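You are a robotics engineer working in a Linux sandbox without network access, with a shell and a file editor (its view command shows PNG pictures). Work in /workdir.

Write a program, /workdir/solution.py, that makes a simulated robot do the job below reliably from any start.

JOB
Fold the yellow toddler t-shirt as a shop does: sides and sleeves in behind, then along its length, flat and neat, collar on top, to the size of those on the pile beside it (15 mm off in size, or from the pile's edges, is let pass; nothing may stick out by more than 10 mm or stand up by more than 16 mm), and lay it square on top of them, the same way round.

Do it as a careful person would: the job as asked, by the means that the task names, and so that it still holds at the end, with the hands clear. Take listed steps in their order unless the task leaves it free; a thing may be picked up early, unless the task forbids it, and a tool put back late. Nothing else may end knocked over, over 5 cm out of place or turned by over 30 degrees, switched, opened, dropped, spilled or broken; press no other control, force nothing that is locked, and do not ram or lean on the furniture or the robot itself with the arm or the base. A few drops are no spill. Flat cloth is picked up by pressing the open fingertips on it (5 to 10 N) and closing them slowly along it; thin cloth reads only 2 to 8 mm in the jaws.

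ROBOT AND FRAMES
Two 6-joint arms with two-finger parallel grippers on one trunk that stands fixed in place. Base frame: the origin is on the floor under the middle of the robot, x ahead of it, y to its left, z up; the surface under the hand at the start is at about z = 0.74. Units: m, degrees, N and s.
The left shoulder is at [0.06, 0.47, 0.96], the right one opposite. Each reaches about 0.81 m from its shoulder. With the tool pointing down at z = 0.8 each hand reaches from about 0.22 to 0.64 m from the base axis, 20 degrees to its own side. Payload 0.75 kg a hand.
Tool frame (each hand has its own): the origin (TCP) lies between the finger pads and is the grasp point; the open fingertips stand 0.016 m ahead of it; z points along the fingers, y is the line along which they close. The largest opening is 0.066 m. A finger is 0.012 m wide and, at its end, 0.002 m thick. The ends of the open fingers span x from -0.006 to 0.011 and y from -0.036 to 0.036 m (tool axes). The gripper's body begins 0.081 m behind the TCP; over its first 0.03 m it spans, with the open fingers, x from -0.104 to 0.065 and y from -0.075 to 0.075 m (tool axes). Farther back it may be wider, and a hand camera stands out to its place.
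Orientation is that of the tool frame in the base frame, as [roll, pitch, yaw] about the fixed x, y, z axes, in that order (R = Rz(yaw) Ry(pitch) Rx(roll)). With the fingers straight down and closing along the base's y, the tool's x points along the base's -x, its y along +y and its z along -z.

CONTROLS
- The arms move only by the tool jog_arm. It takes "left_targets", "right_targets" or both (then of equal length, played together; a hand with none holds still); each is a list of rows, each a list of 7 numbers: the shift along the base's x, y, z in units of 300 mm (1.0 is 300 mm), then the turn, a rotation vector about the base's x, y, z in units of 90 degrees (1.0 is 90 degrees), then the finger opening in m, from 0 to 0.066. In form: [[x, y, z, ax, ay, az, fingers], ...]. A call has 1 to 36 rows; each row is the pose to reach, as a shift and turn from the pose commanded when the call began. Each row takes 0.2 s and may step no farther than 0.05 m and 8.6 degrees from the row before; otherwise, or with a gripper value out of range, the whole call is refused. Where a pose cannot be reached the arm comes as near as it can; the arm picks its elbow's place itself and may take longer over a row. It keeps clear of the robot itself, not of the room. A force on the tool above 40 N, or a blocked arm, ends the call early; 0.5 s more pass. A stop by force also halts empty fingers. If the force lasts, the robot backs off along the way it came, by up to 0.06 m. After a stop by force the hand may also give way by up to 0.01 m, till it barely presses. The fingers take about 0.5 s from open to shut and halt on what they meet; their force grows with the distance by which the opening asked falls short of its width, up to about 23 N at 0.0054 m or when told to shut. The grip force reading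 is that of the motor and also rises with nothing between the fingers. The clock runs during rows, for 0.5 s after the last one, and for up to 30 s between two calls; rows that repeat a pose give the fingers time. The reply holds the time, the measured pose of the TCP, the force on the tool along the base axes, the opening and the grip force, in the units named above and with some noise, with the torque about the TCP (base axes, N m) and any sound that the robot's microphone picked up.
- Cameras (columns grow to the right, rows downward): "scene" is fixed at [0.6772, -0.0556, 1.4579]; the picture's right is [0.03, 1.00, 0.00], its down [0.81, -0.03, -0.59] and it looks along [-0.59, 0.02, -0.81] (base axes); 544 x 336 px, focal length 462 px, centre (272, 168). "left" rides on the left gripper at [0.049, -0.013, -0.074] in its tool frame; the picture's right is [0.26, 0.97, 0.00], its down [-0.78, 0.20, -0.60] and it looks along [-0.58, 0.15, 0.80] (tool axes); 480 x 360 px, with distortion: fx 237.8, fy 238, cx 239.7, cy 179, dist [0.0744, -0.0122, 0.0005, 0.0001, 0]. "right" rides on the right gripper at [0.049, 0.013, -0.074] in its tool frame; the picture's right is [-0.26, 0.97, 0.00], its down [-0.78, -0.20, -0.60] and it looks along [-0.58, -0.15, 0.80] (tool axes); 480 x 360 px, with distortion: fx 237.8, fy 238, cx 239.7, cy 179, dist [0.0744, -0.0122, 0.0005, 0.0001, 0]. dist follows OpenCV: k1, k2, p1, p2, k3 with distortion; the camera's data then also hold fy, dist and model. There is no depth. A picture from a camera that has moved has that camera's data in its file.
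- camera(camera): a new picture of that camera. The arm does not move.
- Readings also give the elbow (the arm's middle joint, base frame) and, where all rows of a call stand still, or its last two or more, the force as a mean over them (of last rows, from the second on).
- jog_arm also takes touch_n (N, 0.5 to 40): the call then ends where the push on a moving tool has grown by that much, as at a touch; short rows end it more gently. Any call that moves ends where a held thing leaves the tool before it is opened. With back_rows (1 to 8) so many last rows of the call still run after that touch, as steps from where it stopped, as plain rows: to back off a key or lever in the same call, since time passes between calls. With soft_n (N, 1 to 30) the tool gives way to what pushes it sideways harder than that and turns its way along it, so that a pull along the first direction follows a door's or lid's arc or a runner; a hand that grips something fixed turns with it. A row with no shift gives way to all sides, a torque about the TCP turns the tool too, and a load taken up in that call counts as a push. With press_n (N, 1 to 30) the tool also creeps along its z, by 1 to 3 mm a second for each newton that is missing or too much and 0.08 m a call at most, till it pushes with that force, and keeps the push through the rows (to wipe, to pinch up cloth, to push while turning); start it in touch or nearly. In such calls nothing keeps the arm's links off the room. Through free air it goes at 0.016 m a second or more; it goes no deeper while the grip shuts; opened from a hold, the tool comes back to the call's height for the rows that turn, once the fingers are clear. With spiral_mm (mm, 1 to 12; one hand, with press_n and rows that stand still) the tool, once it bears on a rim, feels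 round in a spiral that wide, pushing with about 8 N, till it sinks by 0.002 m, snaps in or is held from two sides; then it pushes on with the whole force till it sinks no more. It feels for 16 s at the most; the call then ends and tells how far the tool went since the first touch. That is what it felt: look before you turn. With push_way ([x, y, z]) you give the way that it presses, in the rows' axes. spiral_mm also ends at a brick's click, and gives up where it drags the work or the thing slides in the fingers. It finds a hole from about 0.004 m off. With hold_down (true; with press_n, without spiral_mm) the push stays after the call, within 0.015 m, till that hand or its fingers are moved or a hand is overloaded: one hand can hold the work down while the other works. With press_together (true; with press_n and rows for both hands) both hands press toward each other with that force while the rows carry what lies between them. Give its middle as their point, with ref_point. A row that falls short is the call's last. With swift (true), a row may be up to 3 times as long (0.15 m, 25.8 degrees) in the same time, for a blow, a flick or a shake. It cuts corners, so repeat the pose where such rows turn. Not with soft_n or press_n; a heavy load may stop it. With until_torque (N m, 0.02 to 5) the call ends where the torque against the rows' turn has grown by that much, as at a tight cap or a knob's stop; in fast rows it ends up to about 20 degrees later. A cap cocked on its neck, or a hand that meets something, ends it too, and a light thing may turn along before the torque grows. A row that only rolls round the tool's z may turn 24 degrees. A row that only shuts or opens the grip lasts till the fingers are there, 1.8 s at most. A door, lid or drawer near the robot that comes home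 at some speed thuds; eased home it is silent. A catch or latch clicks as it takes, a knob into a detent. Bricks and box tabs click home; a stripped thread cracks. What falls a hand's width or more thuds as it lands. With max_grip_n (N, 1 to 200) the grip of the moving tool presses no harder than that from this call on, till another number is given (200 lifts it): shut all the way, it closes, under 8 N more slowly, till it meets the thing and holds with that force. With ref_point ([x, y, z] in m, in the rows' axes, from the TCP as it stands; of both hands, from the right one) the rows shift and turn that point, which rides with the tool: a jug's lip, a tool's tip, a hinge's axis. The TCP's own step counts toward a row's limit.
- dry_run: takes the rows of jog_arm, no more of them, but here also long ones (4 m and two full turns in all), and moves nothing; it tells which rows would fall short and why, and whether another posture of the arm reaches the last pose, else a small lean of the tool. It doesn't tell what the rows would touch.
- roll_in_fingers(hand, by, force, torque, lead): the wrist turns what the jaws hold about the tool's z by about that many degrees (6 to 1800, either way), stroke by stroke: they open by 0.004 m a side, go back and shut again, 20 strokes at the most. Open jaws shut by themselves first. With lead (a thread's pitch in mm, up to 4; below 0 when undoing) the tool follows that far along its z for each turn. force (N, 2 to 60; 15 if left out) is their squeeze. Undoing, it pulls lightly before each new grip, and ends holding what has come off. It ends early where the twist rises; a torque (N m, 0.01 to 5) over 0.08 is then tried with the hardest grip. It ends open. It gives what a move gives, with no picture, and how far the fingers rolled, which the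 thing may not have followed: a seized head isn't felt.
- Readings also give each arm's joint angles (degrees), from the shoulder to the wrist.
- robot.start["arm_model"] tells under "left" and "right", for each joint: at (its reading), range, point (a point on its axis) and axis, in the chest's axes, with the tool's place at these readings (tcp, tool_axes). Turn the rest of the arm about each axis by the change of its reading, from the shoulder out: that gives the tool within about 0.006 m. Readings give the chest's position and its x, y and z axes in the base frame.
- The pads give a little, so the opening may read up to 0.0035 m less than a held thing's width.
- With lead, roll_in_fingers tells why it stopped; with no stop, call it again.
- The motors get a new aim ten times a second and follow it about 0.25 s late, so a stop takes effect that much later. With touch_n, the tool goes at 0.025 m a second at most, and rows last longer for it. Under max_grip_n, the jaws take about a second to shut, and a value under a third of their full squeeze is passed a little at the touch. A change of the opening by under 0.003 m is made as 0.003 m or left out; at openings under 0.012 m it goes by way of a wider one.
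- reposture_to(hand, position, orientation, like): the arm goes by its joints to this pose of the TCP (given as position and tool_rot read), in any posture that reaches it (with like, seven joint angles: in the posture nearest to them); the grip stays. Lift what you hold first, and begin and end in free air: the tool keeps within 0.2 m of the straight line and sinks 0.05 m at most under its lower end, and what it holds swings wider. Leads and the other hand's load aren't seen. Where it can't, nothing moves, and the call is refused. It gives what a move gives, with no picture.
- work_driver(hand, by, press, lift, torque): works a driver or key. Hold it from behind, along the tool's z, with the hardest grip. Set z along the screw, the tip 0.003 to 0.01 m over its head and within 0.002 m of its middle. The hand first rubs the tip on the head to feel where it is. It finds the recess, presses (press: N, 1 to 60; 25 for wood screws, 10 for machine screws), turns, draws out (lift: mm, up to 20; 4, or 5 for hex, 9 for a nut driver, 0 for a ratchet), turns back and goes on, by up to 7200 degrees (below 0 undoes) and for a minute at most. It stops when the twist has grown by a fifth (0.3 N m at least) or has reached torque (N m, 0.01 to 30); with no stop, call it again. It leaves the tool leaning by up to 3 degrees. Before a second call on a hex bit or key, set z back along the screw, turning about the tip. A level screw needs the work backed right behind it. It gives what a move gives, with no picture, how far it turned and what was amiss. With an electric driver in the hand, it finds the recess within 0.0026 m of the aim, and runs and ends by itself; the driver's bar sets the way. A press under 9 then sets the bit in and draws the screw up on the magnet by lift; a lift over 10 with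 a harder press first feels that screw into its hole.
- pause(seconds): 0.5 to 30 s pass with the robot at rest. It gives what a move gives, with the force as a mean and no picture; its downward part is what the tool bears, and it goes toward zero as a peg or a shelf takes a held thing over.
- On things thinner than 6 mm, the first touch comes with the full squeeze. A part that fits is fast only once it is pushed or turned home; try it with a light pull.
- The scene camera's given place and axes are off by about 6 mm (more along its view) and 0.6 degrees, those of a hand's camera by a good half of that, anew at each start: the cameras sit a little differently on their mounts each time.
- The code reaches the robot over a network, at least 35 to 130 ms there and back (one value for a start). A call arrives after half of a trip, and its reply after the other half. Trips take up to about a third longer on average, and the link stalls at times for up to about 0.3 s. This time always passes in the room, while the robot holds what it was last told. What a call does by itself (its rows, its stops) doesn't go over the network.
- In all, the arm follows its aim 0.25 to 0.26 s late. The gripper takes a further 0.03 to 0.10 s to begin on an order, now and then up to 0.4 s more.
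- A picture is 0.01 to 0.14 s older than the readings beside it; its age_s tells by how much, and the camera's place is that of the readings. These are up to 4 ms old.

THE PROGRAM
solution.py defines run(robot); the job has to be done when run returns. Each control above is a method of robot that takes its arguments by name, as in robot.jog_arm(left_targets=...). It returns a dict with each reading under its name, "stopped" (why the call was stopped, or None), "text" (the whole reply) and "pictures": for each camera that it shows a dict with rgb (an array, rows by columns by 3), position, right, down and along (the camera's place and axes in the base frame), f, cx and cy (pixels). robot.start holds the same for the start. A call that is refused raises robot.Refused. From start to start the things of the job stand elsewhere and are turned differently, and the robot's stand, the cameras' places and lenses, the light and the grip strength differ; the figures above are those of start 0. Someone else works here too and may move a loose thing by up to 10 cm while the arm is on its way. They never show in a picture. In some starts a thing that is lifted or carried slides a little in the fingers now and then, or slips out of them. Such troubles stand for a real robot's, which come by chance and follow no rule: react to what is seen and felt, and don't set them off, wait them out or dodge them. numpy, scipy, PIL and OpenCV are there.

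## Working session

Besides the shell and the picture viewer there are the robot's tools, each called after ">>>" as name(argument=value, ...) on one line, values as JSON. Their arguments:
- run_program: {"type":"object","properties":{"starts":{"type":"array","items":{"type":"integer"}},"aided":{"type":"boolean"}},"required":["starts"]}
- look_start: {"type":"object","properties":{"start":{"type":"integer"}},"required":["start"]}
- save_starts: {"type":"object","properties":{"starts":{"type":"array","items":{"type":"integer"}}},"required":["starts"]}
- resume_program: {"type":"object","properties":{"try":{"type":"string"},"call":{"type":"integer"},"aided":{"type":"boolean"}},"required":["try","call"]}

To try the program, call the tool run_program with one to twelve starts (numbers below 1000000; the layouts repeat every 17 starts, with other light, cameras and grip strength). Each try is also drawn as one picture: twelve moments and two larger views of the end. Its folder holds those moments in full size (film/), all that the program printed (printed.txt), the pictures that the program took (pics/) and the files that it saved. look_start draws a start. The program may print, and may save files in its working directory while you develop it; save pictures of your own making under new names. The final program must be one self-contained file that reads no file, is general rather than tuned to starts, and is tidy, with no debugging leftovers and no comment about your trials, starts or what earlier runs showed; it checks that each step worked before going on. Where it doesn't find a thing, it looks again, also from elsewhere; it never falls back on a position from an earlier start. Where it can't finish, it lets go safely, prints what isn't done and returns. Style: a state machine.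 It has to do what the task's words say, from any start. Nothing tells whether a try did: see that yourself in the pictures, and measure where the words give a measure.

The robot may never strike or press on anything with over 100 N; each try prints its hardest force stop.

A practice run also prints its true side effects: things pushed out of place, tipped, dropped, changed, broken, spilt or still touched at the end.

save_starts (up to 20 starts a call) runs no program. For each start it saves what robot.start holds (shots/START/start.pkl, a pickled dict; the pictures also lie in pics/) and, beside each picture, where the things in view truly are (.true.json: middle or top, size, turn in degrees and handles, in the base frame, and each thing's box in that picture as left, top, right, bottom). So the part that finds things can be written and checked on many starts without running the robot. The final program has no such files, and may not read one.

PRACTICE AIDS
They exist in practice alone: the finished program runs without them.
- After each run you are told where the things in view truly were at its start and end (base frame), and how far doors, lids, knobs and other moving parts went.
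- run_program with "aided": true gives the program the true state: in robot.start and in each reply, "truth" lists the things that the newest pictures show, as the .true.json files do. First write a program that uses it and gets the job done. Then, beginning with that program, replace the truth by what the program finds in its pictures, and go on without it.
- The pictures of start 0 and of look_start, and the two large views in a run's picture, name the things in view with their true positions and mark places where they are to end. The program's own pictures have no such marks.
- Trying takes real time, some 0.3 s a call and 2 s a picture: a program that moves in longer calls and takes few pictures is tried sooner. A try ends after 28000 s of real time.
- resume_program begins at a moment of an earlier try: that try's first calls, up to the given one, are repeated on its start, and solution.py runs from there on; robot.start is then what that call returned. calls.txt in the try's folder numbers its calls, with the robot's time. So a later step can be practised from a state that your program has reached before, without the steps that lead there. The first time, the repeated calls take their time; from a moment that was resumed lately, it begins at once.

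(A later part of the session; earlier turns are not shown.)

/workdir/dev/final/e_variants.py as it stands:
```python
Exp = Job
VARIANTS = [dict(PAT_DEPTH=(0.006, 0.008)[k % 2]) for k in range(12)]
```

```bash
cd /workdir/dev/final; wc -l *.py; cat build.sh; cat c_job.py
```

```text
  306 a_motion.py
  383 b_vision.py
  716 c_job.py
   53 d_dev.py
    2 e_variants.py
 1460 total
#!/bin/bash
# build.sh dev|final
cd /workdir/dev/final
if [ "$1" = final ]; then cat a_motion.py b_vision.py c_job.py | grep -v '# DEV$' > /workdir/solution.py
else cat a_motion.py b_vision.py c_job.py d_dev.py e_variants.py > /workdir/solution.py; fi
python3 -m py_compile /workdir/solution.py && wc -l /workdir/solution.py
# ---------------------------------------------------------------- pinching cloth

# By its number of layers: the height and radius of the cloth's edge, how high the fingers wait over it,
# how low they go and how hard they press (N).
Cloth = namedtuple("Cloth", "height radius hover depth force")
FLAT = Cloth(0.003, 0.0, 0.04, 0.002, 8)
STRIP = Cloth(0.006, 0.005, 0.045, 0.002, 7)
PACK = Cloth(0.013, 0.010, 0.06, 0.004, 6)
LEAST_HELD = 0.0008    # opening of jaws that hold any cloth
PACK_HELD = 0.0049     # thickness in the jaws of a pack with no layer missing


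class Nip(namedtuple("Nip", "at out width rot")):
    """A pinch of an edge: one finger stays on the cloth at a point, the other closes in from outside."""

    @classmethod
    def plan(cls, arm, at, out, width, rot, scoop=4.0):
        rot = tilt(rot, -out, scoop)
        return cls(at, out, width, arm.within_reach(at + 0.025 * out, rot, rot[:, 1]))

    def pose(self, share, z, push=0.0):
        """The hand, open by a share of the width, with its lower fingertip at the height z."""
        across, half = self.rot[:, 1] * np.sign(self.rot[:, 1] @ self.out), self.width * share / 2
        tip = self.at + across * half
        tip[2] = self.at[2] + z + abs(across[2]) * half + 0.006 * abs(self.rot[2, 0])
        return Pose(tip, self.rot, 2 * half, push)


def jaws(nips, share, z, push=0.0):
    return {arm: nip.pose(share, z, push) for arm, nip in nips.items()}


class Hands(Rig):
    """What the hands can do with cloth."""

    def aim(self, nips, cloth, outline=None, search=0.0):
        """Hover over the nips and move each with the outline as its hand's camera sees it there.
        Returns them, and whether every hand recognised the outline."""
        planned, nips, recognised = nips, dict(nips), True
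        for rise in (0.03, 0.0):
            self.hover(jaws(nips, 1, cloth.hover + rise), jaws(nips, 1, cloth.hover))
            moved, recognised = 0.0, True
            for arm, nip in nips.items() if outline is not None else ():
                edges = near(yellow_edges([self.see(arm)], cloth), nip.at, 0.1)
                slack = [0.02, 0.02, 0.12 if search > 0.03 else 0.03]
                fit, good = fit_outline(edges, lambda: outline - planned[arm].at[:2], [*nip.at[:2], 0], slack, search)
                LOG(f"    NEAR {arm.name} {mm(fit[:2] - planned[arm].at[:2])} {math.degrees(fit[2]):.1f} {len(good)}/{len(edges)}")  # DEV
                if len(good) < max(18, 0.5 * len(edges)):
                    recognised = False
                    continue
                moved = max(moved, np.linalg.norm(fit[:2] - nip.at[:2]))
                nips[arm] = nip._replace(at=np.r_[fit[:2], TABLE])
            if moved < 0.045:
                break
        return nips, recognised

    def pinch(self, nips, cloth):
        """Press the fingertips down and close them along the cloth. Returns the nips that hold."""
        self.go(jaws(nips, 1, 0.8 * cloth.hover), jaws(nips, 1, 0.014), jaws(nips, 1, cloth.depth),
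                jaws(nips, 1, cloth.depth, 2), step=0.015, turn=7, hold=1)
        for arm in nips:
            give = arm.forward(arm.q)[2][2] ** 2 @ arm.GIVE
            arm.bias[2] += np.clip((arm.force[2] - cloth.force) * give, -0.007, 0.006)
        shares = [1, *np.linspace(1, 0, 9), 0, 0]
        closed = self.play({arm: [nip.pose(share, cloth.depth, 2) for share in shares] for arm, nip in nips.items()})
        for arm in nips:
            arm.bias[2] = 0
        LOG(f"    PINCH {[(arm.name, arm.opening, mm(arm.error()[:3]), round(arm.thickness, 4)) for arm in nips]}")  # DEV
        return {arm: nip for arm, nip in nips.items()
                if closed and LEAST_HELD < arm.opening < 0.015 and np.linalg.norm(arm.error()[:2]) < 0.018}

    def unpinch(self, nips, cloth):
        """Open the way the fingers closed, so that the cloth stays where it is, and rise."""
        self.go(jaws(nips, 1, cloth.depth + 0.004), rows=5, hold=1)
        self.hover(jaws(nips, 1, cloth.hover))

    def take_hold(self, nips, cloth):
        """Pinch at every nip, each time a little deeper in where a hand got nothing. Returns the nips, or None."""
        held = {}
        for _ in range(3):
            held.update(self.pinch(nips, cloth))
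            missed = {arm: nip for arm, nip in nips.items() if arm not in held}
            if not missed:
                return held
            self.unpinch(missed, cloth)
            nips = {arm: nip._replace(at=nip.at - 0.004 * nip.out) for arm, nip in missed.items()}
        if held:
            self.let_go(held, 0 * UP, 0.024)
        return None

    def swing(self, arm, tip, rot, rows):
        """Carry the pinched edge over in an arc. False if it was lost."""
        start, path = arm.goal._replace(push=0), []
        radius = np.linalg.norm((tip - start.tip)[:2]) / 2
        for share in np.linspace(0, 1, rows + 1)[1:]:
            at = start.tip + (tip - start.tip) * (1 - math.cos(math.pi * share)) / 2 + 0.8 * radius * math.sin(math.pi * share) * UP
            path.append(Pose(at, arm.within_reach(at, blend(start, Pose(tip, rot), share).rot), 0.0))
        return self.play({arm: path}, learn=0.7) and arm.opening > LEAST_HELD

    def let_go(self, arms, sweep, opening, lead=0.0):
        """Open, brush the cloth off the fingers by a sweep, of which a share goes with the opening, and rise."""
        self.go({arm: arm.shifted(lead * sweep, grip=opening, push=0) for arm in arms}, hold=1)
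        rest = (1 - lead) * sweep
        self.go({arm: arm.shifted(rest) for arm in arms}, {arm: arm.shifted(rest + 0.06 * UP) for arm in arms}, step=0.03, rows=3)

    def drag(self, arm, start, end, push, pull):
        """Press both open fingertips on cloth and draw them from one frame to another, in which they lie along v."""
        def fingers(frame, z, *load):
            return {arm: Pose(frame.at(0, 0, z), attitude(frame.yaw), OPEN, *load)}

        self.hover(fingers(start, 0.046))
        self.go(fingers(start, 0.018), fingers(start, 0), fingers(start, 0, push), step=0.02, hold=1)
        a, f0 = arm.where()[0], arm.force.copy()  # DEV
        if self.go(fingers(start, 0, push, pull), fingers(end, 0, push, pull), step=0.006, turn=3, hold=1):
            b, f1 = arm.where()[0], arm.force.copy()  # DEV
            self.steer(arm)
            LOG(f"    DRAG want {mm(end.o - start.o)[:2]} {end.yaw - start.yaw:.1f} got {mm(b - a)} {mm(arm.where()[0] - a)} F {f0} {f1} {arm.force}")  # DEV
        self.go(fingers(end, 0), fingers(end, 0.05), step=0.026)

    def pair(self, frame, u, half, z, grip=0.0, push=0.0):
        """Both hands side by side on a frame's axis, closing along it."""
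        left = frame.facing(1)
        return {arm: Pose(left.at(u, arm.side * half, z), tilt(attitude(frame.yaw + 90 * arm.side), -arm.side * left.V, 16), grip, push)
                for arm in self.arms}

    def look_down(self, x, y, z, yaw, lean):
        """Pictures from both hands, held as each other's mirror image."""
        return self.look({arm: Pose(np.array([x, arm.side * y, z]), attitude(-arm.side * yaw, lean)) for arm in self.arms})

    def look_over(self, arm, frame, spots, z):
        """Pictures from over a frame, the camera looking across it."""
        rot = tilt(attitude(frame.yaw - 90 * frame.side), frame.V, 12)
        return [self.look({arm: Pose(np.r_[frame.at(u, v)[:2], z + 0.19], rot)})[0] for u, v in spots]


# ---------------------------------------------------------------- the job

# Places (x, y, z, yaw, lean) from which both hands look for the shirt.
FIRST_TOUR = [(0.42, 0.13, 1.10, 0, 0), (0.34, 0.14, 0.95, 25, -10), (0.42, 0.17, 1.02, 75, 5), (0.50, 0.17, 0.95, 35, 15)]
SHORT_TOUR = [(0.55, 0.15, 0.95, 20, 10), (0.36, 0.14, 1.0, 0, -5)]
WIDE_TOUR = [(0.40, 0.30, 1.10, -30, 0), (0.45, 0.15, 1.12, 0, 10), (0.34, 0.20, 1.10, 0, -10)]
STAGE = Frame([0.282, 0.0], 0)    # the hem's middle, when both arms reach all of the shirt

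SHIRT_THICKNESS = 0.02    # folded
ROUNDING = 0.008          # a folded shirt is this much larger than its top shows
HEM_GATHER, SLEEVE_GATHER, STRIP_GATHER, PACK_GATHER = 0.023, 0.025, 0.020, 0.035    # cloth taken into the jaws
HEM_SLACK = 0.008         # an edge is laid this much short of its mirror image in the fold line
SLEEVE_SLACK = (0.010, 0.015)    # the same for the first sleeve and the second
FOLD_SLACK = 0.025        # the same for the hem in the fold along the length
SHEAR = 0.010             # by which the layers slide on each other as the pack is turned over
PACK_GRIP = 0.002         # where along the pack it is taken, from its middle
LANDING = (0.001, 0.008)  # the pack is aimed this much ahead of and beyond the pile's middle
LANDING_LEAN = 45
RESERVE = 0.028           # the pack comes down this much short, and is then drawn taut
LAG = 0.004               # upper layers that lie farther than this beside the lower ones are stroked back
FIRM, LIGHT = 15, 5       # pushes (N) under which all layers go along with the fingers, and only the upper ones
CREEP = 0.004             # the fingers go this far before all layers follow
PILE_FRICTION = 0.45      # of cloth on cloth
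SQUARE = 0.005            # a shirt that is farther than this from its place is drawn square
PAT_DEPTH = 0.006         # how low over the pile a pat is aimed
PAT_INSET = 0.022         # how far from the fold
PAT_SPOTS = [(-0.035, -0.055), (-0.035, 0.055), (0.01, 0.06), (0.055, 0.06), (0.055, -0.058), (0.01, -0.058)]
EDGE_LIMIT, STICK_OUT_LIMIT, STAND_UP_LIMIT = 0.015, 0.010, 0.016

STEPS = ["the sides are not folded in", "the shirt is not folded along its length", "the shirt is not on the pile"]


class GiveUp(Exception):
    pass


class Job:
    """The state machine. Each state is a method that does one step, checks it and returns the next state."""

    def __init__(self, robot):
        self.hands = Hands(robot)
        self.arms = self.hands.arms
        self.tries = Counter()
        self.undone = list(STEPS)
        self.sightings = []                           # of the flat shirt, for the calibration
        self.folds = {arm: () for arm in self.arms}   # distances of each side's fold line from the middle
        self.begun = set()                            # the arms whose side is no longer flat
        self.stray = None                             # a corner (u, v) that is neither flat nor folded in
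        self.shirt = self.pack = self.pile = None     # frames at the shirt's hem and the others' middles
        self.smooth = True
        self.carrier = self.arms[1]                   # the arm on the pile's side
        self.size = self.pack_size = np.array(FOLDED_SIZE)
        self.pile_top = TABLE + 2 * SHIRT_THICKNESS
        self.nip = None                               # the carrier's hold on the pack
        self.pats = []                                # spots (u, v) on the pile that are to be patted
        self.lag = 0.0                                # how far (v) the upper layers lie beside the lower ones
        self.rumpled = False                          # drawn square since it was last patted

    def run(self):
        state = self.survey
        try:
            while state:
                LOG(f"== {state.__name__}")  # DEV
                state = state()
        except GiveUp as reason:
            print("Giving up:", reason)
        except Exception as error:
            print("Giving up after an error:", repr(error))
            import traceback; LOG(traceback.format_exc())  # DEV
            for arm in self.arms:
                arm.resync(arm.goal.grip)
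        self.retire()
        print("Not done: " + "; ".join(self.undone) + "." if self.undone else "The shirt lies folded on the pile.")

    def attempt(self, step, most):
        """Count a try at a step, and give up when there have been too many."""
        self.tries[step] += 1
        if self.tries[step] > most:
            raise GiveUp(f"could not {step}")
        return self.tries[step]

    def retire(self):
        """Put down whatever is held and lift the hands clear."""
        holding = [arm for arm in self.arms if arm.goal.grip < 0.003 and arm.opening > LEAST_HELD]
        if holding:
            self.hands.go({arm: arm.shifted(min(self.pile_top + 0.02 - arm.goal.tip[2], 0) * UP) for arm in holding}, step=0.02)
            self.hands.let_go(holding, 0.01 * UP, OPEN / 2)
        self.hands.go({arm: arm.shifted(max(1.0 - arm.goal.tip[2], 0) * UP, grip=OPEN, push=0) for arm in self.arms})

    # ------------------------------------------------------------ finding things

    def outline(self, changes={}):
        folds = {**self.folds, **changes}
        return joined(*(half_outline(*folds[arm]) for arm in self.arms))

    def find_shirt(self, views, tour):
        """Find the shirt as it is folded so far. While it is flat, the arms are calibrated on it."""
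        flat = not any(self.folds.values())
        yaws = np.arange(-180, 180, 4) if flat else self.shirt.yaw + np.arange(-40, 41, 4)
        for places in (tour, WIDE_TOUR):
            views = views + [view for place in places for view in self.hands.look_down(*place)]
            pose, cover = rough_pose(views, self.outline(), yaws)
            if cover > 0.5:
                break
            views.append(self.hands.see())
        else:
            raise GiveUp("the yellow shirt is not to be seen")
        if flat:
            before = [(arm.offsets, arm.mount) for arm in self.arms]
            pose, share = calibrate(self.sightings + [(views, pose)], self.arms)
            self.smooth = share > 0.82
            if self.smooth or not self.sightings:
                self.sightings.append((views, pose))
            else:
                for arm, calibration in zip(self.arms, before):
                    arm.offsets, arm.mount = calibration
            for arm in self.arms:
                arm.goal = Pose(*arm.where(), arm.goal.grip)
        else:
            pose, self.smooth = fit_outline(yellow_edges(views, STRIP), self.outline, pose, [0.03, 0.03, 0.1], 0.024)[0], True
        self.shirt = Frame.fitted(pose)
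        dev_fit(self, f"cover {cover:.2f} smooth {self.smooth} {share if flat else 0:.2f}")  # DEV
        return views

    def find_pile(self, arms):
        """Look out to the side of these arms for the pile."""
        for x, y, z, yaw in ((0.40, 0.33, 1.05, 90), (0.42, 0.20, 1.08, 70), (0.36, 0.40, 1.05, 45)):
            for arm in arms:
                parked = Pose(np.array([0.40, -0.25 * arm.side, 0.92]), attitude(0))
< truncated lines 278-482 >
...rame.fitted(collar).moved(-NECK, 0)
        dev_fit(self, f"collar {mm(collar[:2] - neck.o[:2])} {len(good)}/{len(edges)}")  # DEV
        self.shirt = self.shirt.moved(0, (fit[4] - fit[6]) / 2).facing(self.pile.side)
        reach = min(2 * (LENGTH - self.size[0]) - FOLD_SLACK, NECK)
        end = self.shirt.moved(reach - grip, -0.9 * SHEAR, -math.degrees(SHEAR / 0.19))
        hands.go(hands.pair(end, -0.055, half, 0.125), hands.pair(end, -0.02, half, 0.08), hands.pair(end, 0, half, 0.04),
                 step=0.022, hold=1, learn=0.8)
        hands.let_go(self.arms, 0.025 * end.U + 0.004 * UP, 0.024)
        return self.check_pack

    def check_pack(self):
        views = [view for u in (0.29, 0.335) for view in self.hands.look(self.hands.pair(self.shirt, u, 0.10, 0.17, OPEN))]
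        if not self.find_pack(views, self.shirt.moved(LENGTH - self.size[0] / 2, 0)):
            return self.seek_pack
        self.undone = STEPS[2:]
        return self.seek_pile

    # ------------------------------------------------------------ onto the pile

    def seek_pile(self):
        self.attempt("keep track of the pile", 4)
        self.find_pile([self.carrier])
        return self.slide

    def seek_pack(self):
        """Look all over for the folded shirt. If it has fallen open, it is folded again."""
        self.attempt("find the folded shirt", 3)
        views = [view for place in WIDE_TOUR for view in self.hands.look_down(*place)]
        middle, area = largest_patch(views, "yellow", TABLE + PACK.height)
        if area and abs(self.pile.local(middle)).max() < 0.12:
            raise GiveUp("the shirt has not come down on the pile as it should")
        if area > 1.5 * self.size.prod():
            return self.locate
        if area < 0.5 * self.size.prod() or not self.find_pack(views, Frame(middle, self.pack.yaw, self.pile.side)):
            return self.seek_pack
        self.undone = STEPS[2:]
        return self.seek_pile

    def berth(self):
        """Where the shirt is to lie: on the pile, but clear of the robot's stand if the pile is close to that."""
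        ahead = self.pile.axes[0, :2]
        short = STAND + 0.008 - self.pile.rear(self.size)
        return self.pile.moved(*np.sign(ahead) * np.clip(short / abs(ahead).sum(), 0, 0.007))

    def beside_pile(self):
        """Where the pack has to lie to be turned over onto the pile; closer to it where the arm is stretched."""
        goal = self.berth().moved(LANDING[0], self.size[1] + 0.010 + SHEAR / 4)
        if np.linalg.norm((goal.at(PACK_GRIP, self.size[1] / 2) - self.carrier.shoulder)[:2]) > 0.61:
            goal = goal.moved(0, -0.006)
        return Frame([max(goal.o[0], 0.275), goal.o[1]], goal.yaw, goal.side)

    def slide(self):
        """Press two fingertips on the pack and slide it next to the pile, turned as that is."""
        first = self.attempt("slide the shirt to the pile", 8) == 1
        hands, arm, pack, goal = self.hands, self.carrier, self.pack, self.beside_pile()

        def fingers(share, z):
            return {arm: Pose(pack.o + (goal.o - pack.o) * share + z * UP, attitude(pack.yaw + (goal.yaw - pack.yaw) * share))}

        hands.hover({arm: Pose(pack.at(0, -0.1 * first, 0.15), attitude(pack.yaw))}, fingers(0, 0.09), fingers(0, 0.055))
        hands.go(fingers(0, 0.01), step=0.02, hold=1)
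        hands.go(*[fingers(share, 0.01) for share in (0.25, 0.5, 0.75, 1)], step=0.018, turn=7, hold=1)
        hands.steer(arm)
        hands.go(fingers(1, 0.01), fingers(1, 0.07), step=0.02)
        return self.check_slide

    def check_slide(self):
        goal = self.beside_pile()
        views = self.hands.look_over(self.carrier, goal, [(0.025, v) for v in (0.02, -0.06, -0.16, -0.24)], self.pile_top)
        if not self.find_pack(views[:2], goal):
            return self.seek_pack
        if self.refit_pile(views[2:], 0.004) is None:
            return self.seek_pile
        goal = self.beside_pile()
        u, v = goal.local(self.pack.o)
        off = max(abs(u) / 0.006, abs(v - 0.003) / 0.011, abs(self.pack.yaw - goal.yaw) / 3)
        dev_slid(self, u, v, self.pack.yaw - goal.yaw)  # DEV
        return self.take_pack if off < 1 + 0.5 * (self.tries["slide the shirt to the pile"] - 1) else self.slide

    def carry(self, v, z, lean=0.0):
        """The carrier with the pack's edge at v and z from the middle of the pile's top, its fingers leaning back.
        On the way the hand turns as the pile lies, and gives up most of a lean that it needed to reach the pack."""
        pile, (nip, scoop, along) = self.berth(), self.nip
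        u0, v0 = pile.local(nip.at)
        share = np.clip((v0 - v) / (v0 - 0.06), 0, 1)
        outward = math.degrees(math.asin(nip.rot[:, 2] @ self.pack.U))
        rot = tilt(nip.rot, self.pack.U, share * (np.clip(outward, -20, 20) - outward))
        rot = tilt(about(UP, share * (pile.yaw - self.pack.yaw)) @ rot, pile.V, lean + scoop)
        return {self.carrier: Pose(pile.at(u0 + share * (along - u0), v, z), rot, 0.0)}

    def take_pack(self):
        """Pinch the pack's edge that is away from the pile, lift it and see that every layer has come along."""
        tries = self.attempt("lift the folded shirt", 5)
        hands, arm, pack, edge = self.hands, self.carrier, self.pack, self.pack_size[1] / 2
        gather, least = PACK_GATHER + 0.002 * (tries - 1), PACK_HELD if tries < 4 else 0.0
        for u, scoop in ((PACK_GRIP, 8), (PACK_GRIP, 4), (PACK_GRIP - 0.012, 4), (PACK_GRIP - 0.024, 0)):
            nip = Nip.plan(arm, pack.at(u, edge - gather), pack.V, gather + 0.018, attitude(pack.yaw), scoop)
            if hands.can_reach(arm, [nip.pose(1, PACK.hover), nip.pose(1, 0, 2), nip.pose(0, 0, 2)]):
                break
        hands.aim({arm: nip}, PACK)
        view = hands.see(arm)
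        inside, outside = (view.yellow_share(pack, (0.02, 0.06), (edge + sign * 0.009, edge + sign * 0.017)) for sign in (-1, 1))
        LOG(f"    HOVER inside {inside:.2f} outside {outside:.2f}")  # DEV
        if inside - outside < 0.3 and tries < 3:
            return self.check_slide
        if not hands.pinch({arm: nip}, PACK) or arm.thickness < least:
            hands.unpinch({arm: nip}, PACK)
            return self.check_slide

        self.nip = nip, scoop, u + LANDING[0]
        v, table = self.berth().local(nip.at)[1], TABLE - self.pile_top
        lifted = hands.go(self.carry(v - 0.005, table + 0.035, -scoop), self.carry(v - 0.03, table + 0.07),
                          self.carry(v - 0.08, table + 0.11), step=0.018, turn=7, learn=0.5)
        unhidden = pack.local(hands.scene.c)[1] > 0
        left = hands.see().yellow_share(pack, (-0.05, 0.05), (edge - 0.03, edge - 0.014)) if unhidden else 0.0
        LOG(f"    LIFTED {arm.opening} {arm.thickness:.4f} left {left:.2f} u {mm(u)} scoop {scoop}")  # DEV
        if lifted and arm.opening > LEAST_HELD and arm.thickness > 0.9 * least and left < 0.2 + 0.15 * tries:
            return self.turn_over
        hands.go(self.carry(v - 0.03, table + 0.07), self.carry(v, table + 0.03, -scoop), step=0.018, turn=7)
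        hands.let_go([arm], 0.03 * pack.V, 0.024)
        return self.check_slide

    def turn_over(self):
        """Carry the edge across the pile, so that the pack rolls over onto it, and draw it to the pile's far edge."""
        hands, arm = self.hands, self.carrier
        end = -self.pack.local(self.nip[0].at)[1] - LANDING[1]
        for lean in LANDING_LEAN * np.array([1, 0.7, 0.4, 0]):
            way = [(0.10, 0.10, 0), (RESERVE + 0.027, 0.125, 0), (RESERVE - 0.028, 0.11, lean / 3),
                   (end + RESERVE + 0.014, 0.07, 0.7 * lean), (end + RESERVE, 0.03, lean)]
            if hands.can_reach(arm, [self.carry(*place)[arm] for place in way + [(end - 0.05, 0.03, lean)]]):
                break
        end -= 0.007 * (1 - lean / LANDING_LEAN)
        hands.go(*[self.carry(*place) for place in way[:2]], step=0.018, turn=7, learn=0.6)
        if arm.opening > LEAST_HELD:
            hands.go(*[self.carry(*place) for place in way[2:]], step=0.018, turn=7, hold=1, learn=0.6)
        if arm.opening > LEAST_HELD:
            hands.see(arm); dev_result(self, f"held lean {lean} end {mm(end)} o {arm.opening} {arm.thickness:.4f}")  # DEV
            hands.go(self.carry(end, 0.03, lean), step=0.008, rows=2, hold=1)
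            hands.steer(arm)
            hands.go(self.carry(end - 0.002, 0.02, lean), rows=2, hold=1)
        hands.let_go([arm], -0.05 * self.pile.V + 0.008 * UP, 0.02, lead=0.08)
        return self.inspect

    # ------------------------------------------------------------ neatening

    def follow_pile(self, views):
        """Place the pile by what shows of it under the shirt, whose own fold bears a blue print."""
        edges = near(blue_edges(views, self.pile_top), self.pile.o, 0.18)
        edges = edges[(edges[:, 2:] @ self.pile.U[:2] > -0.3) & (self.pile.local(edges)[:, 0] > -0.07)]
        fit, good = fit_outline(edges, lambda: pile_outline(*(self.size - ROUNDING)), self.pile.pose, [0.003, 0.004, 0.015])
        LOG(f"    FOLLOW {mm(self.pile.local(fit[:2]))} {math.degrees(fit[2]) - self.pile.yaw:.1f} {len(good)}/{len(edges)}")  # DEV
        if len(good) > max(18, 0.7 * len(edges)):
            self.pile = Frame.fitted(fit, self.pile.side, self.pile_top)

    def inspect(self):
        """Measure the shirt on the pile, and choose what to put right."""
        spots = [(0.025, -0.09), (-0.01, -0.04), (0.05, -0.01), (-0.01, 0.03), (0.04, 0.06)]
        views = self.hands.look_over(self.carrier, self.pile, spots, self.pile_top)
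        self.follow_pile(views)
        pile, half = self.pile, self.size / 2
        clarity, neck_u, neck_v = find_collar(views, pile, 0.013)
        sides, fold = extents(views, pile, half)
        collar, middles = neck_u + LENGTH - NECK - 0.003, (sides[0] - sides[1]) / 2
        size = np.array([collar + fold.mean(), sides.sum(0).mean()])
        if clarity < 0.011 or abs(neck_v - middles[1]) > 0.035 or abs(size - self.size).max() > 0.04:
            dev_result(self, f"nocollar {clarity:.3f} {mm([neck_u, neck_v])} {mm(size)}")  # DEV
            return self.seek_pack
        turn = ((middles[1] - middles[0]) / 0.1 + (fold[0] - fold[1]) / 0.14) / 2
        self.pack = pile.moved((collar - fold.mean()) / 2, middles.mean(), math.degrees(turn))
        self.lag = neck_v - middles[1] - 0.002

        u, v, heights = relief(views, pile)
        inside = (u > 0.012 - fold.min()) & (u < neck_u - 0.015) & (v < sides[0].min() - 0.01) & (-v < sides[1].min() - 0.01)
        bumps = np.where(inside, ndi.grey_opening(np.nan_to_num(heights), 11) - SHIRT_THICKNESS, 0)

        beyond = np.r_[sides.ravel() - half[1], fold - half[0], collar - half[0]]
        faults = {"the shirt's size is off": abs(size - self.size).max() > EDGE_LIMIT,
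                  "the shirt is not square on the pile": beyond.min() < -EDGE_LIMIT,
                  "the shirt sticks out over the pile": beyond.max() > STICK_OUT_LIMIT,
                  "the shirt is not flat": bumps.max() > STAND_UP_LIMIT}
        self.undone = [fault for fault, found in faults.items() if found]
        dev_result(self, f"seen neck {mm([neck_u, neck_v])} {clarity:.3f} sides {mm(sides)} fold {mm(fold)} shift {mm(pile.local(self.pack.o))} turn {math.degrees(turn):.1f} bump {mm(bumps.max())} lag {mm(self.lag)} rear {mm(self.pack.rear(size))} {self.undone}")  # DEV

        middle = np.clip(middles.mean(), -0.01, 0.01)
        self.pats = [(u, middle + v) for u, v in PAT_SPOTS]
        if not self.tries["pat"]:
            self.pats[:0] = [(PAT_INSET - np.interp(v, [-0.07, 0.07], fold[::-1]), middle + v) for v in (0.062, 0.021, -0.021, -0.062)]
            return self.pat
        if abs(self.lag) > LAG + 0.002 * self.tries["smooth"] and self.tries["smooth"] < 3:
            return self.smooth_top
        if self.tries["square"] == 5:
            return None
        off = abs(self.berth().local(self.pack.o)).max() + 0.05 * abs(turn) - 0.001 * self.tries["square"]
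        if off > SQUARE or self.pack.rear(size) < STAND + 0.009:
            return self.square
        if self.rumpled:
            return self.pat
        self.pats = []
        while bumps.max() > 0.012 and len(self.pats) < 3 and self.tries["pat"] < 4:
            k = np.unravel_index(bumps.argmax(), bumps.shape)
            self.pats.append((u[k], v[k]))
            bumps[np.hypot(u - u[k], v - v[k]) < 0.035] = 0
        return self.pat if self.pats else None

    def pat(self):
        """Press the chosen spots down lightly, keeping off the pile's rounded edges, which would shoot it aside."""
        pile, inner = self.pile, self.size / 2 - [0.029, 0.026]

        def fingers(u, v, z, push):
            tip = pile.at(*np.clip([u, v], -inner, inner), z)
            rot = tilt(attitude(pile.yaw - 90 * pile.side), -pile.U, np.clip(260 * (0.31 - tip[0]), 0, 30))
            return {self.carrier: Pose(tip, rot, 0.0, push)}

        LOG(f"    PATS {mm(self.pats)}")  # DEV
        self.tries["pat"] += 1
        self.rumpled = False
        self.hands.hover(fingers(*self.pats[0], 0.065, 0))
        stroke = [(0.05, 0), (0.04, 0), (PAT_DEPTH, 2), (PAT_DEPTH, 2), (0.045, 0)]
        self.hands.go(*[fingers(*spot, *step) for spot in self.pats for step in stroke], step=0.047)
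        return self.inspect

    def smooth_top(self):
        """Stroke the upper layers, which slid as the pack was turned over, back over the lower ones."""
        self.tries["smooth"] += 1
        way, stroke = np.sign(self.lag), min(1.3 * abs(self.lag), 0.017) + 0.003
        start = Frame(self.pile.at(0.02, way * stroke / 2), self.pile.yaw - 90 * self.pile.side, z=self.pile_top + 0.009)
        self.hands.drag(self.carrier, start, start.moved(way * stroke, 0), LIGHT, way * PILE_FRICTION * LIGHT * start.U)
        return self.inspect

    def square(self):
        """Press on the shirt's middle so firmly that all layers go along, and draw it square on the pile."""
        self.tries["square"] += 1
        self.rumpled = True
        pack, pile, berth = self.pack, self.pile, self.berth()
        u, v = berth.local(pack.o)
        heading = -pile.side * ((45 - pile.side * pile.yaw - math.degrees(math.atan2(v, u))) % 180 - 45)
        start = Frame(pile.at(np.clip(u - 0.012, -0.03, 0.01), np.clip(v, -0.02, 0.02)), heading, z=self.pile_top + 0.009)
        tips = np.array([start.at(0, sign * OPEN / 2) for sign in (1, -1)])
        moves = np.array([berth.at(*pack.local(tip), 0.009) - tip for tip in tips])
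        ways = moves / np.maximum(np.linalg.norm(moves, axis=1), 0.003)[:, None]
        left, right = tips + np.clip(moves, -0.03, 0.03) + CREEP * ways
        end = Frame((left + right) / 2, start.yaw - math.degrees(math.asin(unit(left - right) @ start.U)), z=start.o[2])
        self.hands.drag(self.carrier, start, end, FIRM, PILE_FRICTION * FIRM * ways.mean(0))
        return self.inspect


def run(robot):
    Job(robot).run()
```

```bash
cd /workdir/dev/final; cat a_motion.py; cat e_variants.py; cat d_dev.py
```

```text
"""Fold a flat t-shirt as a shop does and lay it on the pile beside it.

The shirt lies face down. It is drawn to where both arms reach it, its sides and sleeves are folded in and
its hem is laid over the collar. The pack is then slid next to the pile, turned over onto it, which brings
the collar on top, and patted flat. Units are metres and, unless a name says otherwise, degrees.
"""
import copy
import math
from collections import Counter, namedtuple

import cv2
import numpy as np
import scipy.ndimage as ndi
from scipy.spatial.transform import Rotation

UP = np.array([0.0, 0.0, 1.0])
TABLE = 0.74
OPEN = 0.066
TIP = 0.016            # from the TCP to the fingertips
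WRIST = 0.200 + TIP    # from the wrist to the fingertips
REACH = 0.591          # from the shoulder to the wrist
STAND = 0.17           # x of the front of the robot's own stand
PAD_GIVE = 0.00008     # per N of grip

# Where the fingertips are, how the tool is turned, its opening, and its downward push and level pull in N.
Pose = namedtuple("Pose", "tip rot grip push pull", defaults=(OPEN, 0.0, 0 * UP))


# ---------------------------------------------------------------- geometry

def unit(vector):
    return np.asarray(vector, float) / np.linalg.norm(vector)


def rotation(vector):
    return cv2.Rodrigues(np.asarray(vector, float))[0]


def rotation_vector(matrix):
    return Rotation.from_matrix(matrix).as_rotvec()


def about(axis, degrees):
    return rotation(np.multiply(axis, math.radians(degrees)))


def plane(radians):
    return rotation(UP * radians)[:2, :2]


def level_grid(xs, ys, z):
    return np.stack(np.broadcast_arrays(xs[:, None], ys[None], z), -1)


def attitude(yaw, lean=0.0):
    """The tool pointing down with its camera looking along yaw, leant ahead by the given angle."""
    return about(UP, yaw) @ about([0, 1, 0], -lean) @ np.diag([-1.0, 1.0, -1.0])


def tilt(rot, toward, degrees):
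    """Swing the fingers toward a level direction."""
    return about(np.cross(toward, UP), degrees) @ rot


def blend(a, b, share):
    mixed = Pose(*(x + (y - x) * share for x, y in zip(a, b)))
    return mixed._replace(rot=rotation(rotation_vector(b.rot @ a.rot.T) * share) @ a.rot)


class Frame:
    """Level axes: u runs along the yaw, v to its left (side 1) or right (side -1), z upward."""

    def __init__(self, origin, yaw, side=1, z=TABLE):
        self.o, self.yaw, self.side = np.array([origin[0], origin[1], z]), yaw, side
        self.axes = about(UP, yaw) * [1, side, 1]
        self.U, self.V = self.axes[:, 0], self.axes[:, 1]
        self.pose = [origin[0], origin[1], math.radians(yaw)]

    @classmethod
    def fitted(cls, fit, side=1, z=TABLE):
        return cls(fit[:2], math.degrees(math.remainder(fit[2], math.tau)), side, z)

    def at(self, u, v, z=0.0):
        return self.o + self.axes @ [u, v, z]

    def local(self, points):
        return (points[..., :2] - self.o[:2]) @ self.axes[:2, :2]

    def place(self, polygon):
        return polygon @ plane(self.pose[2]).T + self.o[:2]

    def moved(self, u, v, turn=0.0):
        return Frame(self.at(u, v), self.yaw + self.side * turn, self.side, self.o[2])

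    def grid(self, us, vs, z):
        return level_grid(us, vs, z) @ self.axes.T + self.o

    def rear(self, size):
        """The least x of a rectangle about the origin."""
        return self.o[0] - abs(self.axes[0, :2]) @ size / 2

    def facing(self, side):
        return Frame(self.o, self.yaw, side, self.o[2])


# ---------------------------------------------------------------- arms

class Arm:
    """Kinematics of one arm, with its calibration and what its soft joints lose on the way to a pose."""
    JOINTS = [0, 1, 3, 4, 5, 6]
    SAG = np.radians([0, 0.14, 0.14, 0.6, 0.6, 0])               # per N m of weight
    FRICTION = np.radians([0.24, 0.63, 0.46, 0.12, 0.06, 0.31])
    GIVE = 1 / np.array([200, 250, 200, 65, 65, 16])             # rad per N m

    def __init__(self, name, start):
        self.name, self.side = name, 1 if name == "left" else -1
        model, chest = start["arm_model"][name], np.array(start["chest position"])
        self.q0 = np.radians(model["at"])[self.JOINTS]
        self.limits = np.radians(model["range"])[self.JOINTS]
        self.points = np.array(model["point"])[self.JOINTS] + chest
        self.axes = np.array([unit(axis) for axis in np.array(model["axis"])[self.JOINTS]])
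        self.tcp0 = np.array(model["tcp"]) + chest
        self.rot0 = Rotation.from_matrix(np.array(model["tool_axes"]).T).as_matrix()
        self.shoulder = self.points[1]
        self.offsets, self.mount = np.zeros(6), np.zeros(6)
        self.take(start)
        self.resync(OPEN)
        place, axes = camera_pose(start["pictures"][name])
        self.camera = (self.read_rot.T @ (place - self.read_tcp), self.read_rot.T @ axes)

    def take(self, reply):
        self.q = np.radians(reply[self.name + "_joint angles"])[self.JOINTS]
        self.read_tcp = np.array(reply[self.name + "_position"], float)
        self.read_rot = Rotation.from_euler("xyz", reply[self.name + "_tool_rot"], degrees=True).as_matrix()
        self.opening, self.force = reply[self.name + "_opening"], np.array(reply[self.name + "_ft_force"])
        self.thickness = self.opening + PAD_GIVE * reply[self.name + "_finger_force"]

    def resync(self, grip):
        """Go on from where the arm stands."""
        self.stick, self.bias, self.q_goal = np.zeros(6), np.zeros(6), self.q.copy()
        self.sent = self.command(Pose(*self.where(), grip))

    def forward(self, q):
        """The TCP, the tool's rotation, the Jacobian and the torques of the arm's weight."""
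        rot, shift, points, axes = np.eye(3), np.zeros(3), [], []
        for point, axis, angle in zip(self.points, self.axes, q - self.q0):
            points.append(rot @ point + shift)
            axes.append(rot @ axis)
            turn = rotation(axis * angle)
            rot, shift = rot @ turn, shift + rot @ (point - turn @ point)
        points, axes, tcp, rot = np.array(points), np.array(axes), rot @ self.tcp0 + shift, rot @ self.rot0
        torques = np.zeros(6)
        for middle, weight, n in (((points[1] + points[2]) / 2, 7.8, 2), ((points[2] + points[4]) / 2, 8.8, 4),
                                  (points[4] + 0.09 * rot[:, 2], 7.8, 6)):
            lever = middle - points[:n]
            torques[:n] += weight * (lever[:, 0] * axes[:n, 1] - lever[:, 1] * axes[:n, 0])
        return tcp, rot, np.vstack([np.cross(axes, tcp - points).T, axes.T]), torques

    def inverse(self, tcp, rot, q):
        """Joint angles near q for a pose of the TCP, and by how much they miss it."""
        weights = np.array([1, 1, 1, 0.2, 0.2, 0.2])
        for _ in range(40):
            at, turned, jacobian, _ = self.forward(q)
            miss = weights * np.r_[tcp - at, cv2.Rodrigues(rot @ turned.T)[0].ravel()]
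            if np.linalg.norm(miss) < 1e-4:
                break
            jacobian = jacobian * weights[:, None]
            step = jacobian.T @ np.linalg.solve(jacobian @ jacobian.T + 2e-5 * np.eye(6), miss)
            q = np.clip(q + step * 0.3 / max(0.3, np.abs(step).max()), *self.limits.T)
        return q, np.linalg.norm(miss)

    def where(self):
        """The calibrated place of the fingertips and rotation of the tool."""
        (tcp0, rot0), (tcp1, rot1) = self.forward(self.q)[:2], self.forward(self.q + self.offsets)[:2]
        rot = rot1 @ rot0.T @ self.read_rot
        return self.read_tcp + tcp1 - tcp0 + TIP * rot[:, 2], rot

    def error(self):
        tip, rot = self.where()
        return np.r_[self.goal.tip - tip, rotation_vector(self.goal.rot @ rot.T)]

    def learn(self, share):
        """Take a share of the present error out of the commands to come."""
        error = self.error()
        self.bias += share * np.r_[error[:3] - np.cross(error[3:], TIP * self.goal.rot[:, 2]), error[3:]]

    def command(self, pose):
        """What to ask of the TCP so that the arm comes to rest at the pose."""
        last = self.q_goal + self.offsets
        q, self.miss = self.inverse(pose.tip - TIP * pose.rot[:, 2], pose.rot, last)
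        if self.miss > 0.002: LOG(f"   IK miss {self.name} {self.miss:.4f} {np.degrees(q).round(0)}")  # DEV
        if self.miss > 0.002 and np.abs(q - last).max() > 0.6:
            q = last
        jacobian, torques = self.forward(q)[2:]
        q = q - self.offsets
        self.stick = np.clip(self.stick + 2 * (q - self.q_goal), -self.FRICTION, self.FRICTION)
        self.q_goal, self.goal = q, pose
        load = (pose.pull - pose.push * UP) @ jacobian[:3]
        tcp, rot = self.forward(q - self.SAG * torques + self.stick + self.GIVE * load)[:2]
        return tcp + self.bias[:3], rotation(self.bias[3:]) @ rot

    def rows(self, path, longest=1.0):
        """The rows of one call along a path, no step longer than that many times the robot's limit."""
        (tcp0, rot0), rows = self.sent, []
        for pose in path:
            tcp, rot = self.command(pose)
            shift, turn = tcp - self.sent[0], rotation_vector(rot @ self.sent[1].T)
            share = 1 / max(1, np.linalg.norm(shift) / 0.049 / longest, np.linalg.norm(turn) / 0.148 / longest)
            tcp, rot = self.sent = self.sent[0] + share * shift, rotation(share * turn) @ self.sent[1]
            row = np.r_[(tcp - tcp0) / 0.3, rotation_vector(rot @ rot0.T) / (math.pi / 2), np.clip(pose.grip, 0, OPEN)]
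            rows.append(row.tolist())
        return rows

    def within_reach(self, tip, rot, axis=None):
        """Lean the tool outward (about an axis, if given) till the wrist is in reach."""
        out = np.cross(tip - self.shoulder, UP)
        axis = unit(out) if axis is None else axis * np.sign(axis @ out)
        for lean in np.arange(0, 60, 0.5):
            leant = about(axis, lean) @ rot
            if np.linalg.norm(tip - WRIST * leant[:, 2] - self.shoulder) <= REACH:
                break
        return leant

    def shifted(self, shift, **changes):
        return self.goal._replace(tip=self.goal.tip + shift, **changes)


class Rig:
    """Both arms and the cameras."""

    def __init__(self, robot):
        self.robot = robot
        self.arms = [Arm(name, robot.start) for name in ("left", "right")]
        self.scene = View(robot.start["pictures"]["scene"])

    def other(self, arm):
        return self.arms[arm is self.arms[0]]

    def play(self, paths, learn=0.0):
        """Run a path of poses for each given arm. False if the robot stopped or fell short."""
        count = max(len(path) for path in paths.values())
        size = math.ceil(count / math.ceil(count / 36))
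        for k in range(0, count, size):
            reply = self.robot.jog_arm(**{arm.name + "_targets": arm.rows(path[k:k + size]) for arm, path in paths.items()})
            for arm in self.arms:
                arm.take(reply)
            dev_jog(self, paths, reply)  # DEV
            if reply["stopped"] or "out of reach" in reply["text"]:
                for arm in paths:
                    arm.resync(arm.goal.grip)
                return False
        for arm in paths:
            arm.learn(learn)
        return True

    def go(self, *stages, step=0.045, turn=8.0, rows=1, hold=0, learn=0.0):
        """Move the arms together in straight lines through stages, each a pose for every arm that moves."""
        paths = {arm: [arm.goal] for arm in stages[0]}
        for stage in stages:
            starts, count = {arm: path[-1] for arm, path in paths.items()}, rows
            for arm, goal in stage.items():
                angle = np.degrees(np.linalg.norm(rotation_vector(goal.rot @ starts[arm].rot.T)))
                count = max(count, math.ceil(np.linalg.norm(goal.tip - starts[arm].tip) / step), math.ceil(angle / turn))
            for arm, goal in stage.items():
                paths[arm] += [blend(starts[arm], goal, (k + 1) / count) for k in range(count)]
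        paths = {arm: [pose._replace(rot=arm.within_reach(pose.tip, pose.rot)) for pose in path[1:] + path[-1:] * hold]
                 for arm, path in paths.items()}
        return self.play(paths, learn)

    def hover(self, *stages):
        """Come to rest right at the last stage, ready for close work."""
        return self.go(*stages, hold=1, learn=1) or self.go(stages[-1], hold=1, learn=1)

    def steer(self, arm):
        """Make up for what friction has held the hand back in a level move."""
        bias = arm.bias.copy()
        for _ in range(2):
            error = arm.error() * [1, 1, 0, 0, 0, 1]
            if np.linalg.norm(error[:2]) < 0.0025 and abs(error[5]) < math.radians(1.2):
                break
            arm.bias += error
            self.go({arm: arm.goal}, rows=2)
        arm.bias = bias

    def can_reach(self, arm, poses):
        ghost = copy.copy(arm)
        for pose in poses:
            ghost.command(pose)
            if ghost.miss > 0.002 or ghost.q_goal[4] < math.radians(12):
                return False
        reply = self.robot.dry_run(**{arm.name + "_targets": copy.copy(arm).rows(poses, longest=math.inf)})
        dev_dry(reply)  # DEV
        return "every row is in reach" in reply["text"]

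    def see(self, arm=None):
        """A picture from an arm's camera, or from the scene camera."""
        name = arm.name if arm else "scene"
        reply = self.robot.camera(camera=name)
        dev_pic(arm, name, reply)  # DEV
        return View(reply["pictures"][name], arm, np.zeros(6) if arm else self.scene.nudge)

    def look(self, poses):
        self.go(poses)
        return [self.see(arm) for arm in poses]


Exp = Job
VARIANTS = [dict(PAT_DEPTH=(0.006, 0.008)[k % 2]) for k in range(12)]


# ================================================================ development only
import os, re, sys, pickle
DEV = dict(n=0, rec=[], seen={})
def LOG(x):
    with open("log.txt", "a") as f: f.write(x + "\n")
def mm(x): return np.round(1000 * np.asarray(x, float)).astype(int).tolist()
def dev_tag():
    f, names = sys._getframe(2), []
    while f:
        if isinstance(f.f_locals.get("self"), (Job, Rig)) and f.f_code.co_name not in ("run", "play", "go", "see", "look", "look_down", "look_over", "take_hold", "take_side") and "<" not in f.f_code.co_name: names.append(f.f_code.co_name)
        f = f.f_back
    return ".".join(names[::-1])
def dev_jog(rig, paths, L):
    DEV["n"] += 1; tag = dev_tag()
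    LOG(f"[{DEV['n']} {tag}] t={L['clock']} " + " | ".join(l[:200] for l in L["text"].split("\n") if "row" in l or "sound" in l or "heard" in l))
    for a in paths:
        e = a.error(); h = a.name
        LOG(f"    {h[0]} tip={np.round(a.where()[0],4).tolist()} err={np.round(-1000*e[:3],1).tolist()} rerr={np.round(-np.degrees(e[3:]),1).tolist()} F={L[h+'_ft_force']} o={a.opening} g={L[h+'_finger_force']} q={np.degrees(a.q).round().astype(int).tolist()}")
def dev_dry(r): DEV["n"] += 1; LOG("    DRY " + r["text"][:200])
def dev_pic(arm, name, r):
    DEV["n"] += 1; t = r.get("truth") or []; t = t["things"] if isinstance(t, dict) else t
    for x in t: DEV["seen"][x["name"].split()[1] if "folded" in x["name"] else x["name"].split()[0]] = x
    DEV["rec"].append(dict(pic=r["pictures"][name], n=DEV["n"], cam=name, tag=dev_tag(), q=arm.q if arm else None, opening=arm.opening if arm else None, truth=dict(DEV["seen"])))
def dev_loc(T, F):
    loc = lambda q: mm((np.array(q) - F.o) @ F.axes)
    return f"top {mm(T['top_z'] - F.o[2])} c {loc(T['centre'])} box {[loc(q) for q in T['corners']]} neck {loc(T['neck'])} own {[loc(q) for q in T['own_corners']]}"
def dev_fit(job, text):
    T = DEV["seen"].get("yellow"); F = job.shirt
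    LOG(f"    FIT {text} at {F.o[:2].round(3)} {F.yaw:.1f} " + (dev_loc(T, F) if T else ""))
def dev_true_pile():
    B = DEV["seen"].get("blue"); return B and Frame(B["centre"], B["yaw"] + 90, 1, 0.78)
def dev_pile(job, tag, fit, good):
    T = dev_true_pile()
    LOG(f"    PILE {tag} size {mm(fit[3:])} {len(good)} " + (f"err {mm(T.local(job.pile.o))} {job.pile.yaw - T.yaw:.1f} true {T.o[:2]} {T.yaw}" if T else ""))
def dev_pack(job, guess, fit, good, edges):
    T = DEV["seen"].get("yellow")
    LOG(f"    PACK {mm(guess.local(job.pack.o))} {job.pack.yaw - guess.yaw:.1f} size {mm(fit[3:])} {len(good)}/{len(edges)} " + (dev_loc(T, job.pack) if T else ""))
def dev_slid(job, u, v, turn):
    T, P = DEV["seen"].get("yellow"), dev_true_pile()
    LOG(f"    SLID {mm([u, v])} {turn:.1f} " + (dev_loc(T, Frame(P.at(0, 0.19), P.yaw)) if T and P else ""))
def dev_result(job, text):
    T, P = DEV["seen"].get("yellow"), dev_true_pile()
    LOG(f"    RESULT {text}" + (f"\n    TRUE {dev_loc(T, P)} pile {P.o[:2]} {P.yaw} mine {mm(P.local(job.pile.o))}" if T and P else ""))
def run(robot):
    m = re.search(r"start(\d+)", os.getcwd()); n = int(m.group(1)) if m else 0
    variant = VARIANTS[(n // 17) % len(VARIANTS)]; globals().update(variant); LOG(str(variant))
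    job = Exp(robot)
    try: job.run()
    finally:
        LOG(f"UNDONE {job.undone}")
        pickle.dump(dict(rec=DEV["rec"], arms={a.name: dict(a.__dict__, goal=None) for a in job.arms}, nudge=job.hands.scene.nudge, pile=job.pile and job.pile.pose), open("rec.pkl", "wb"))
```

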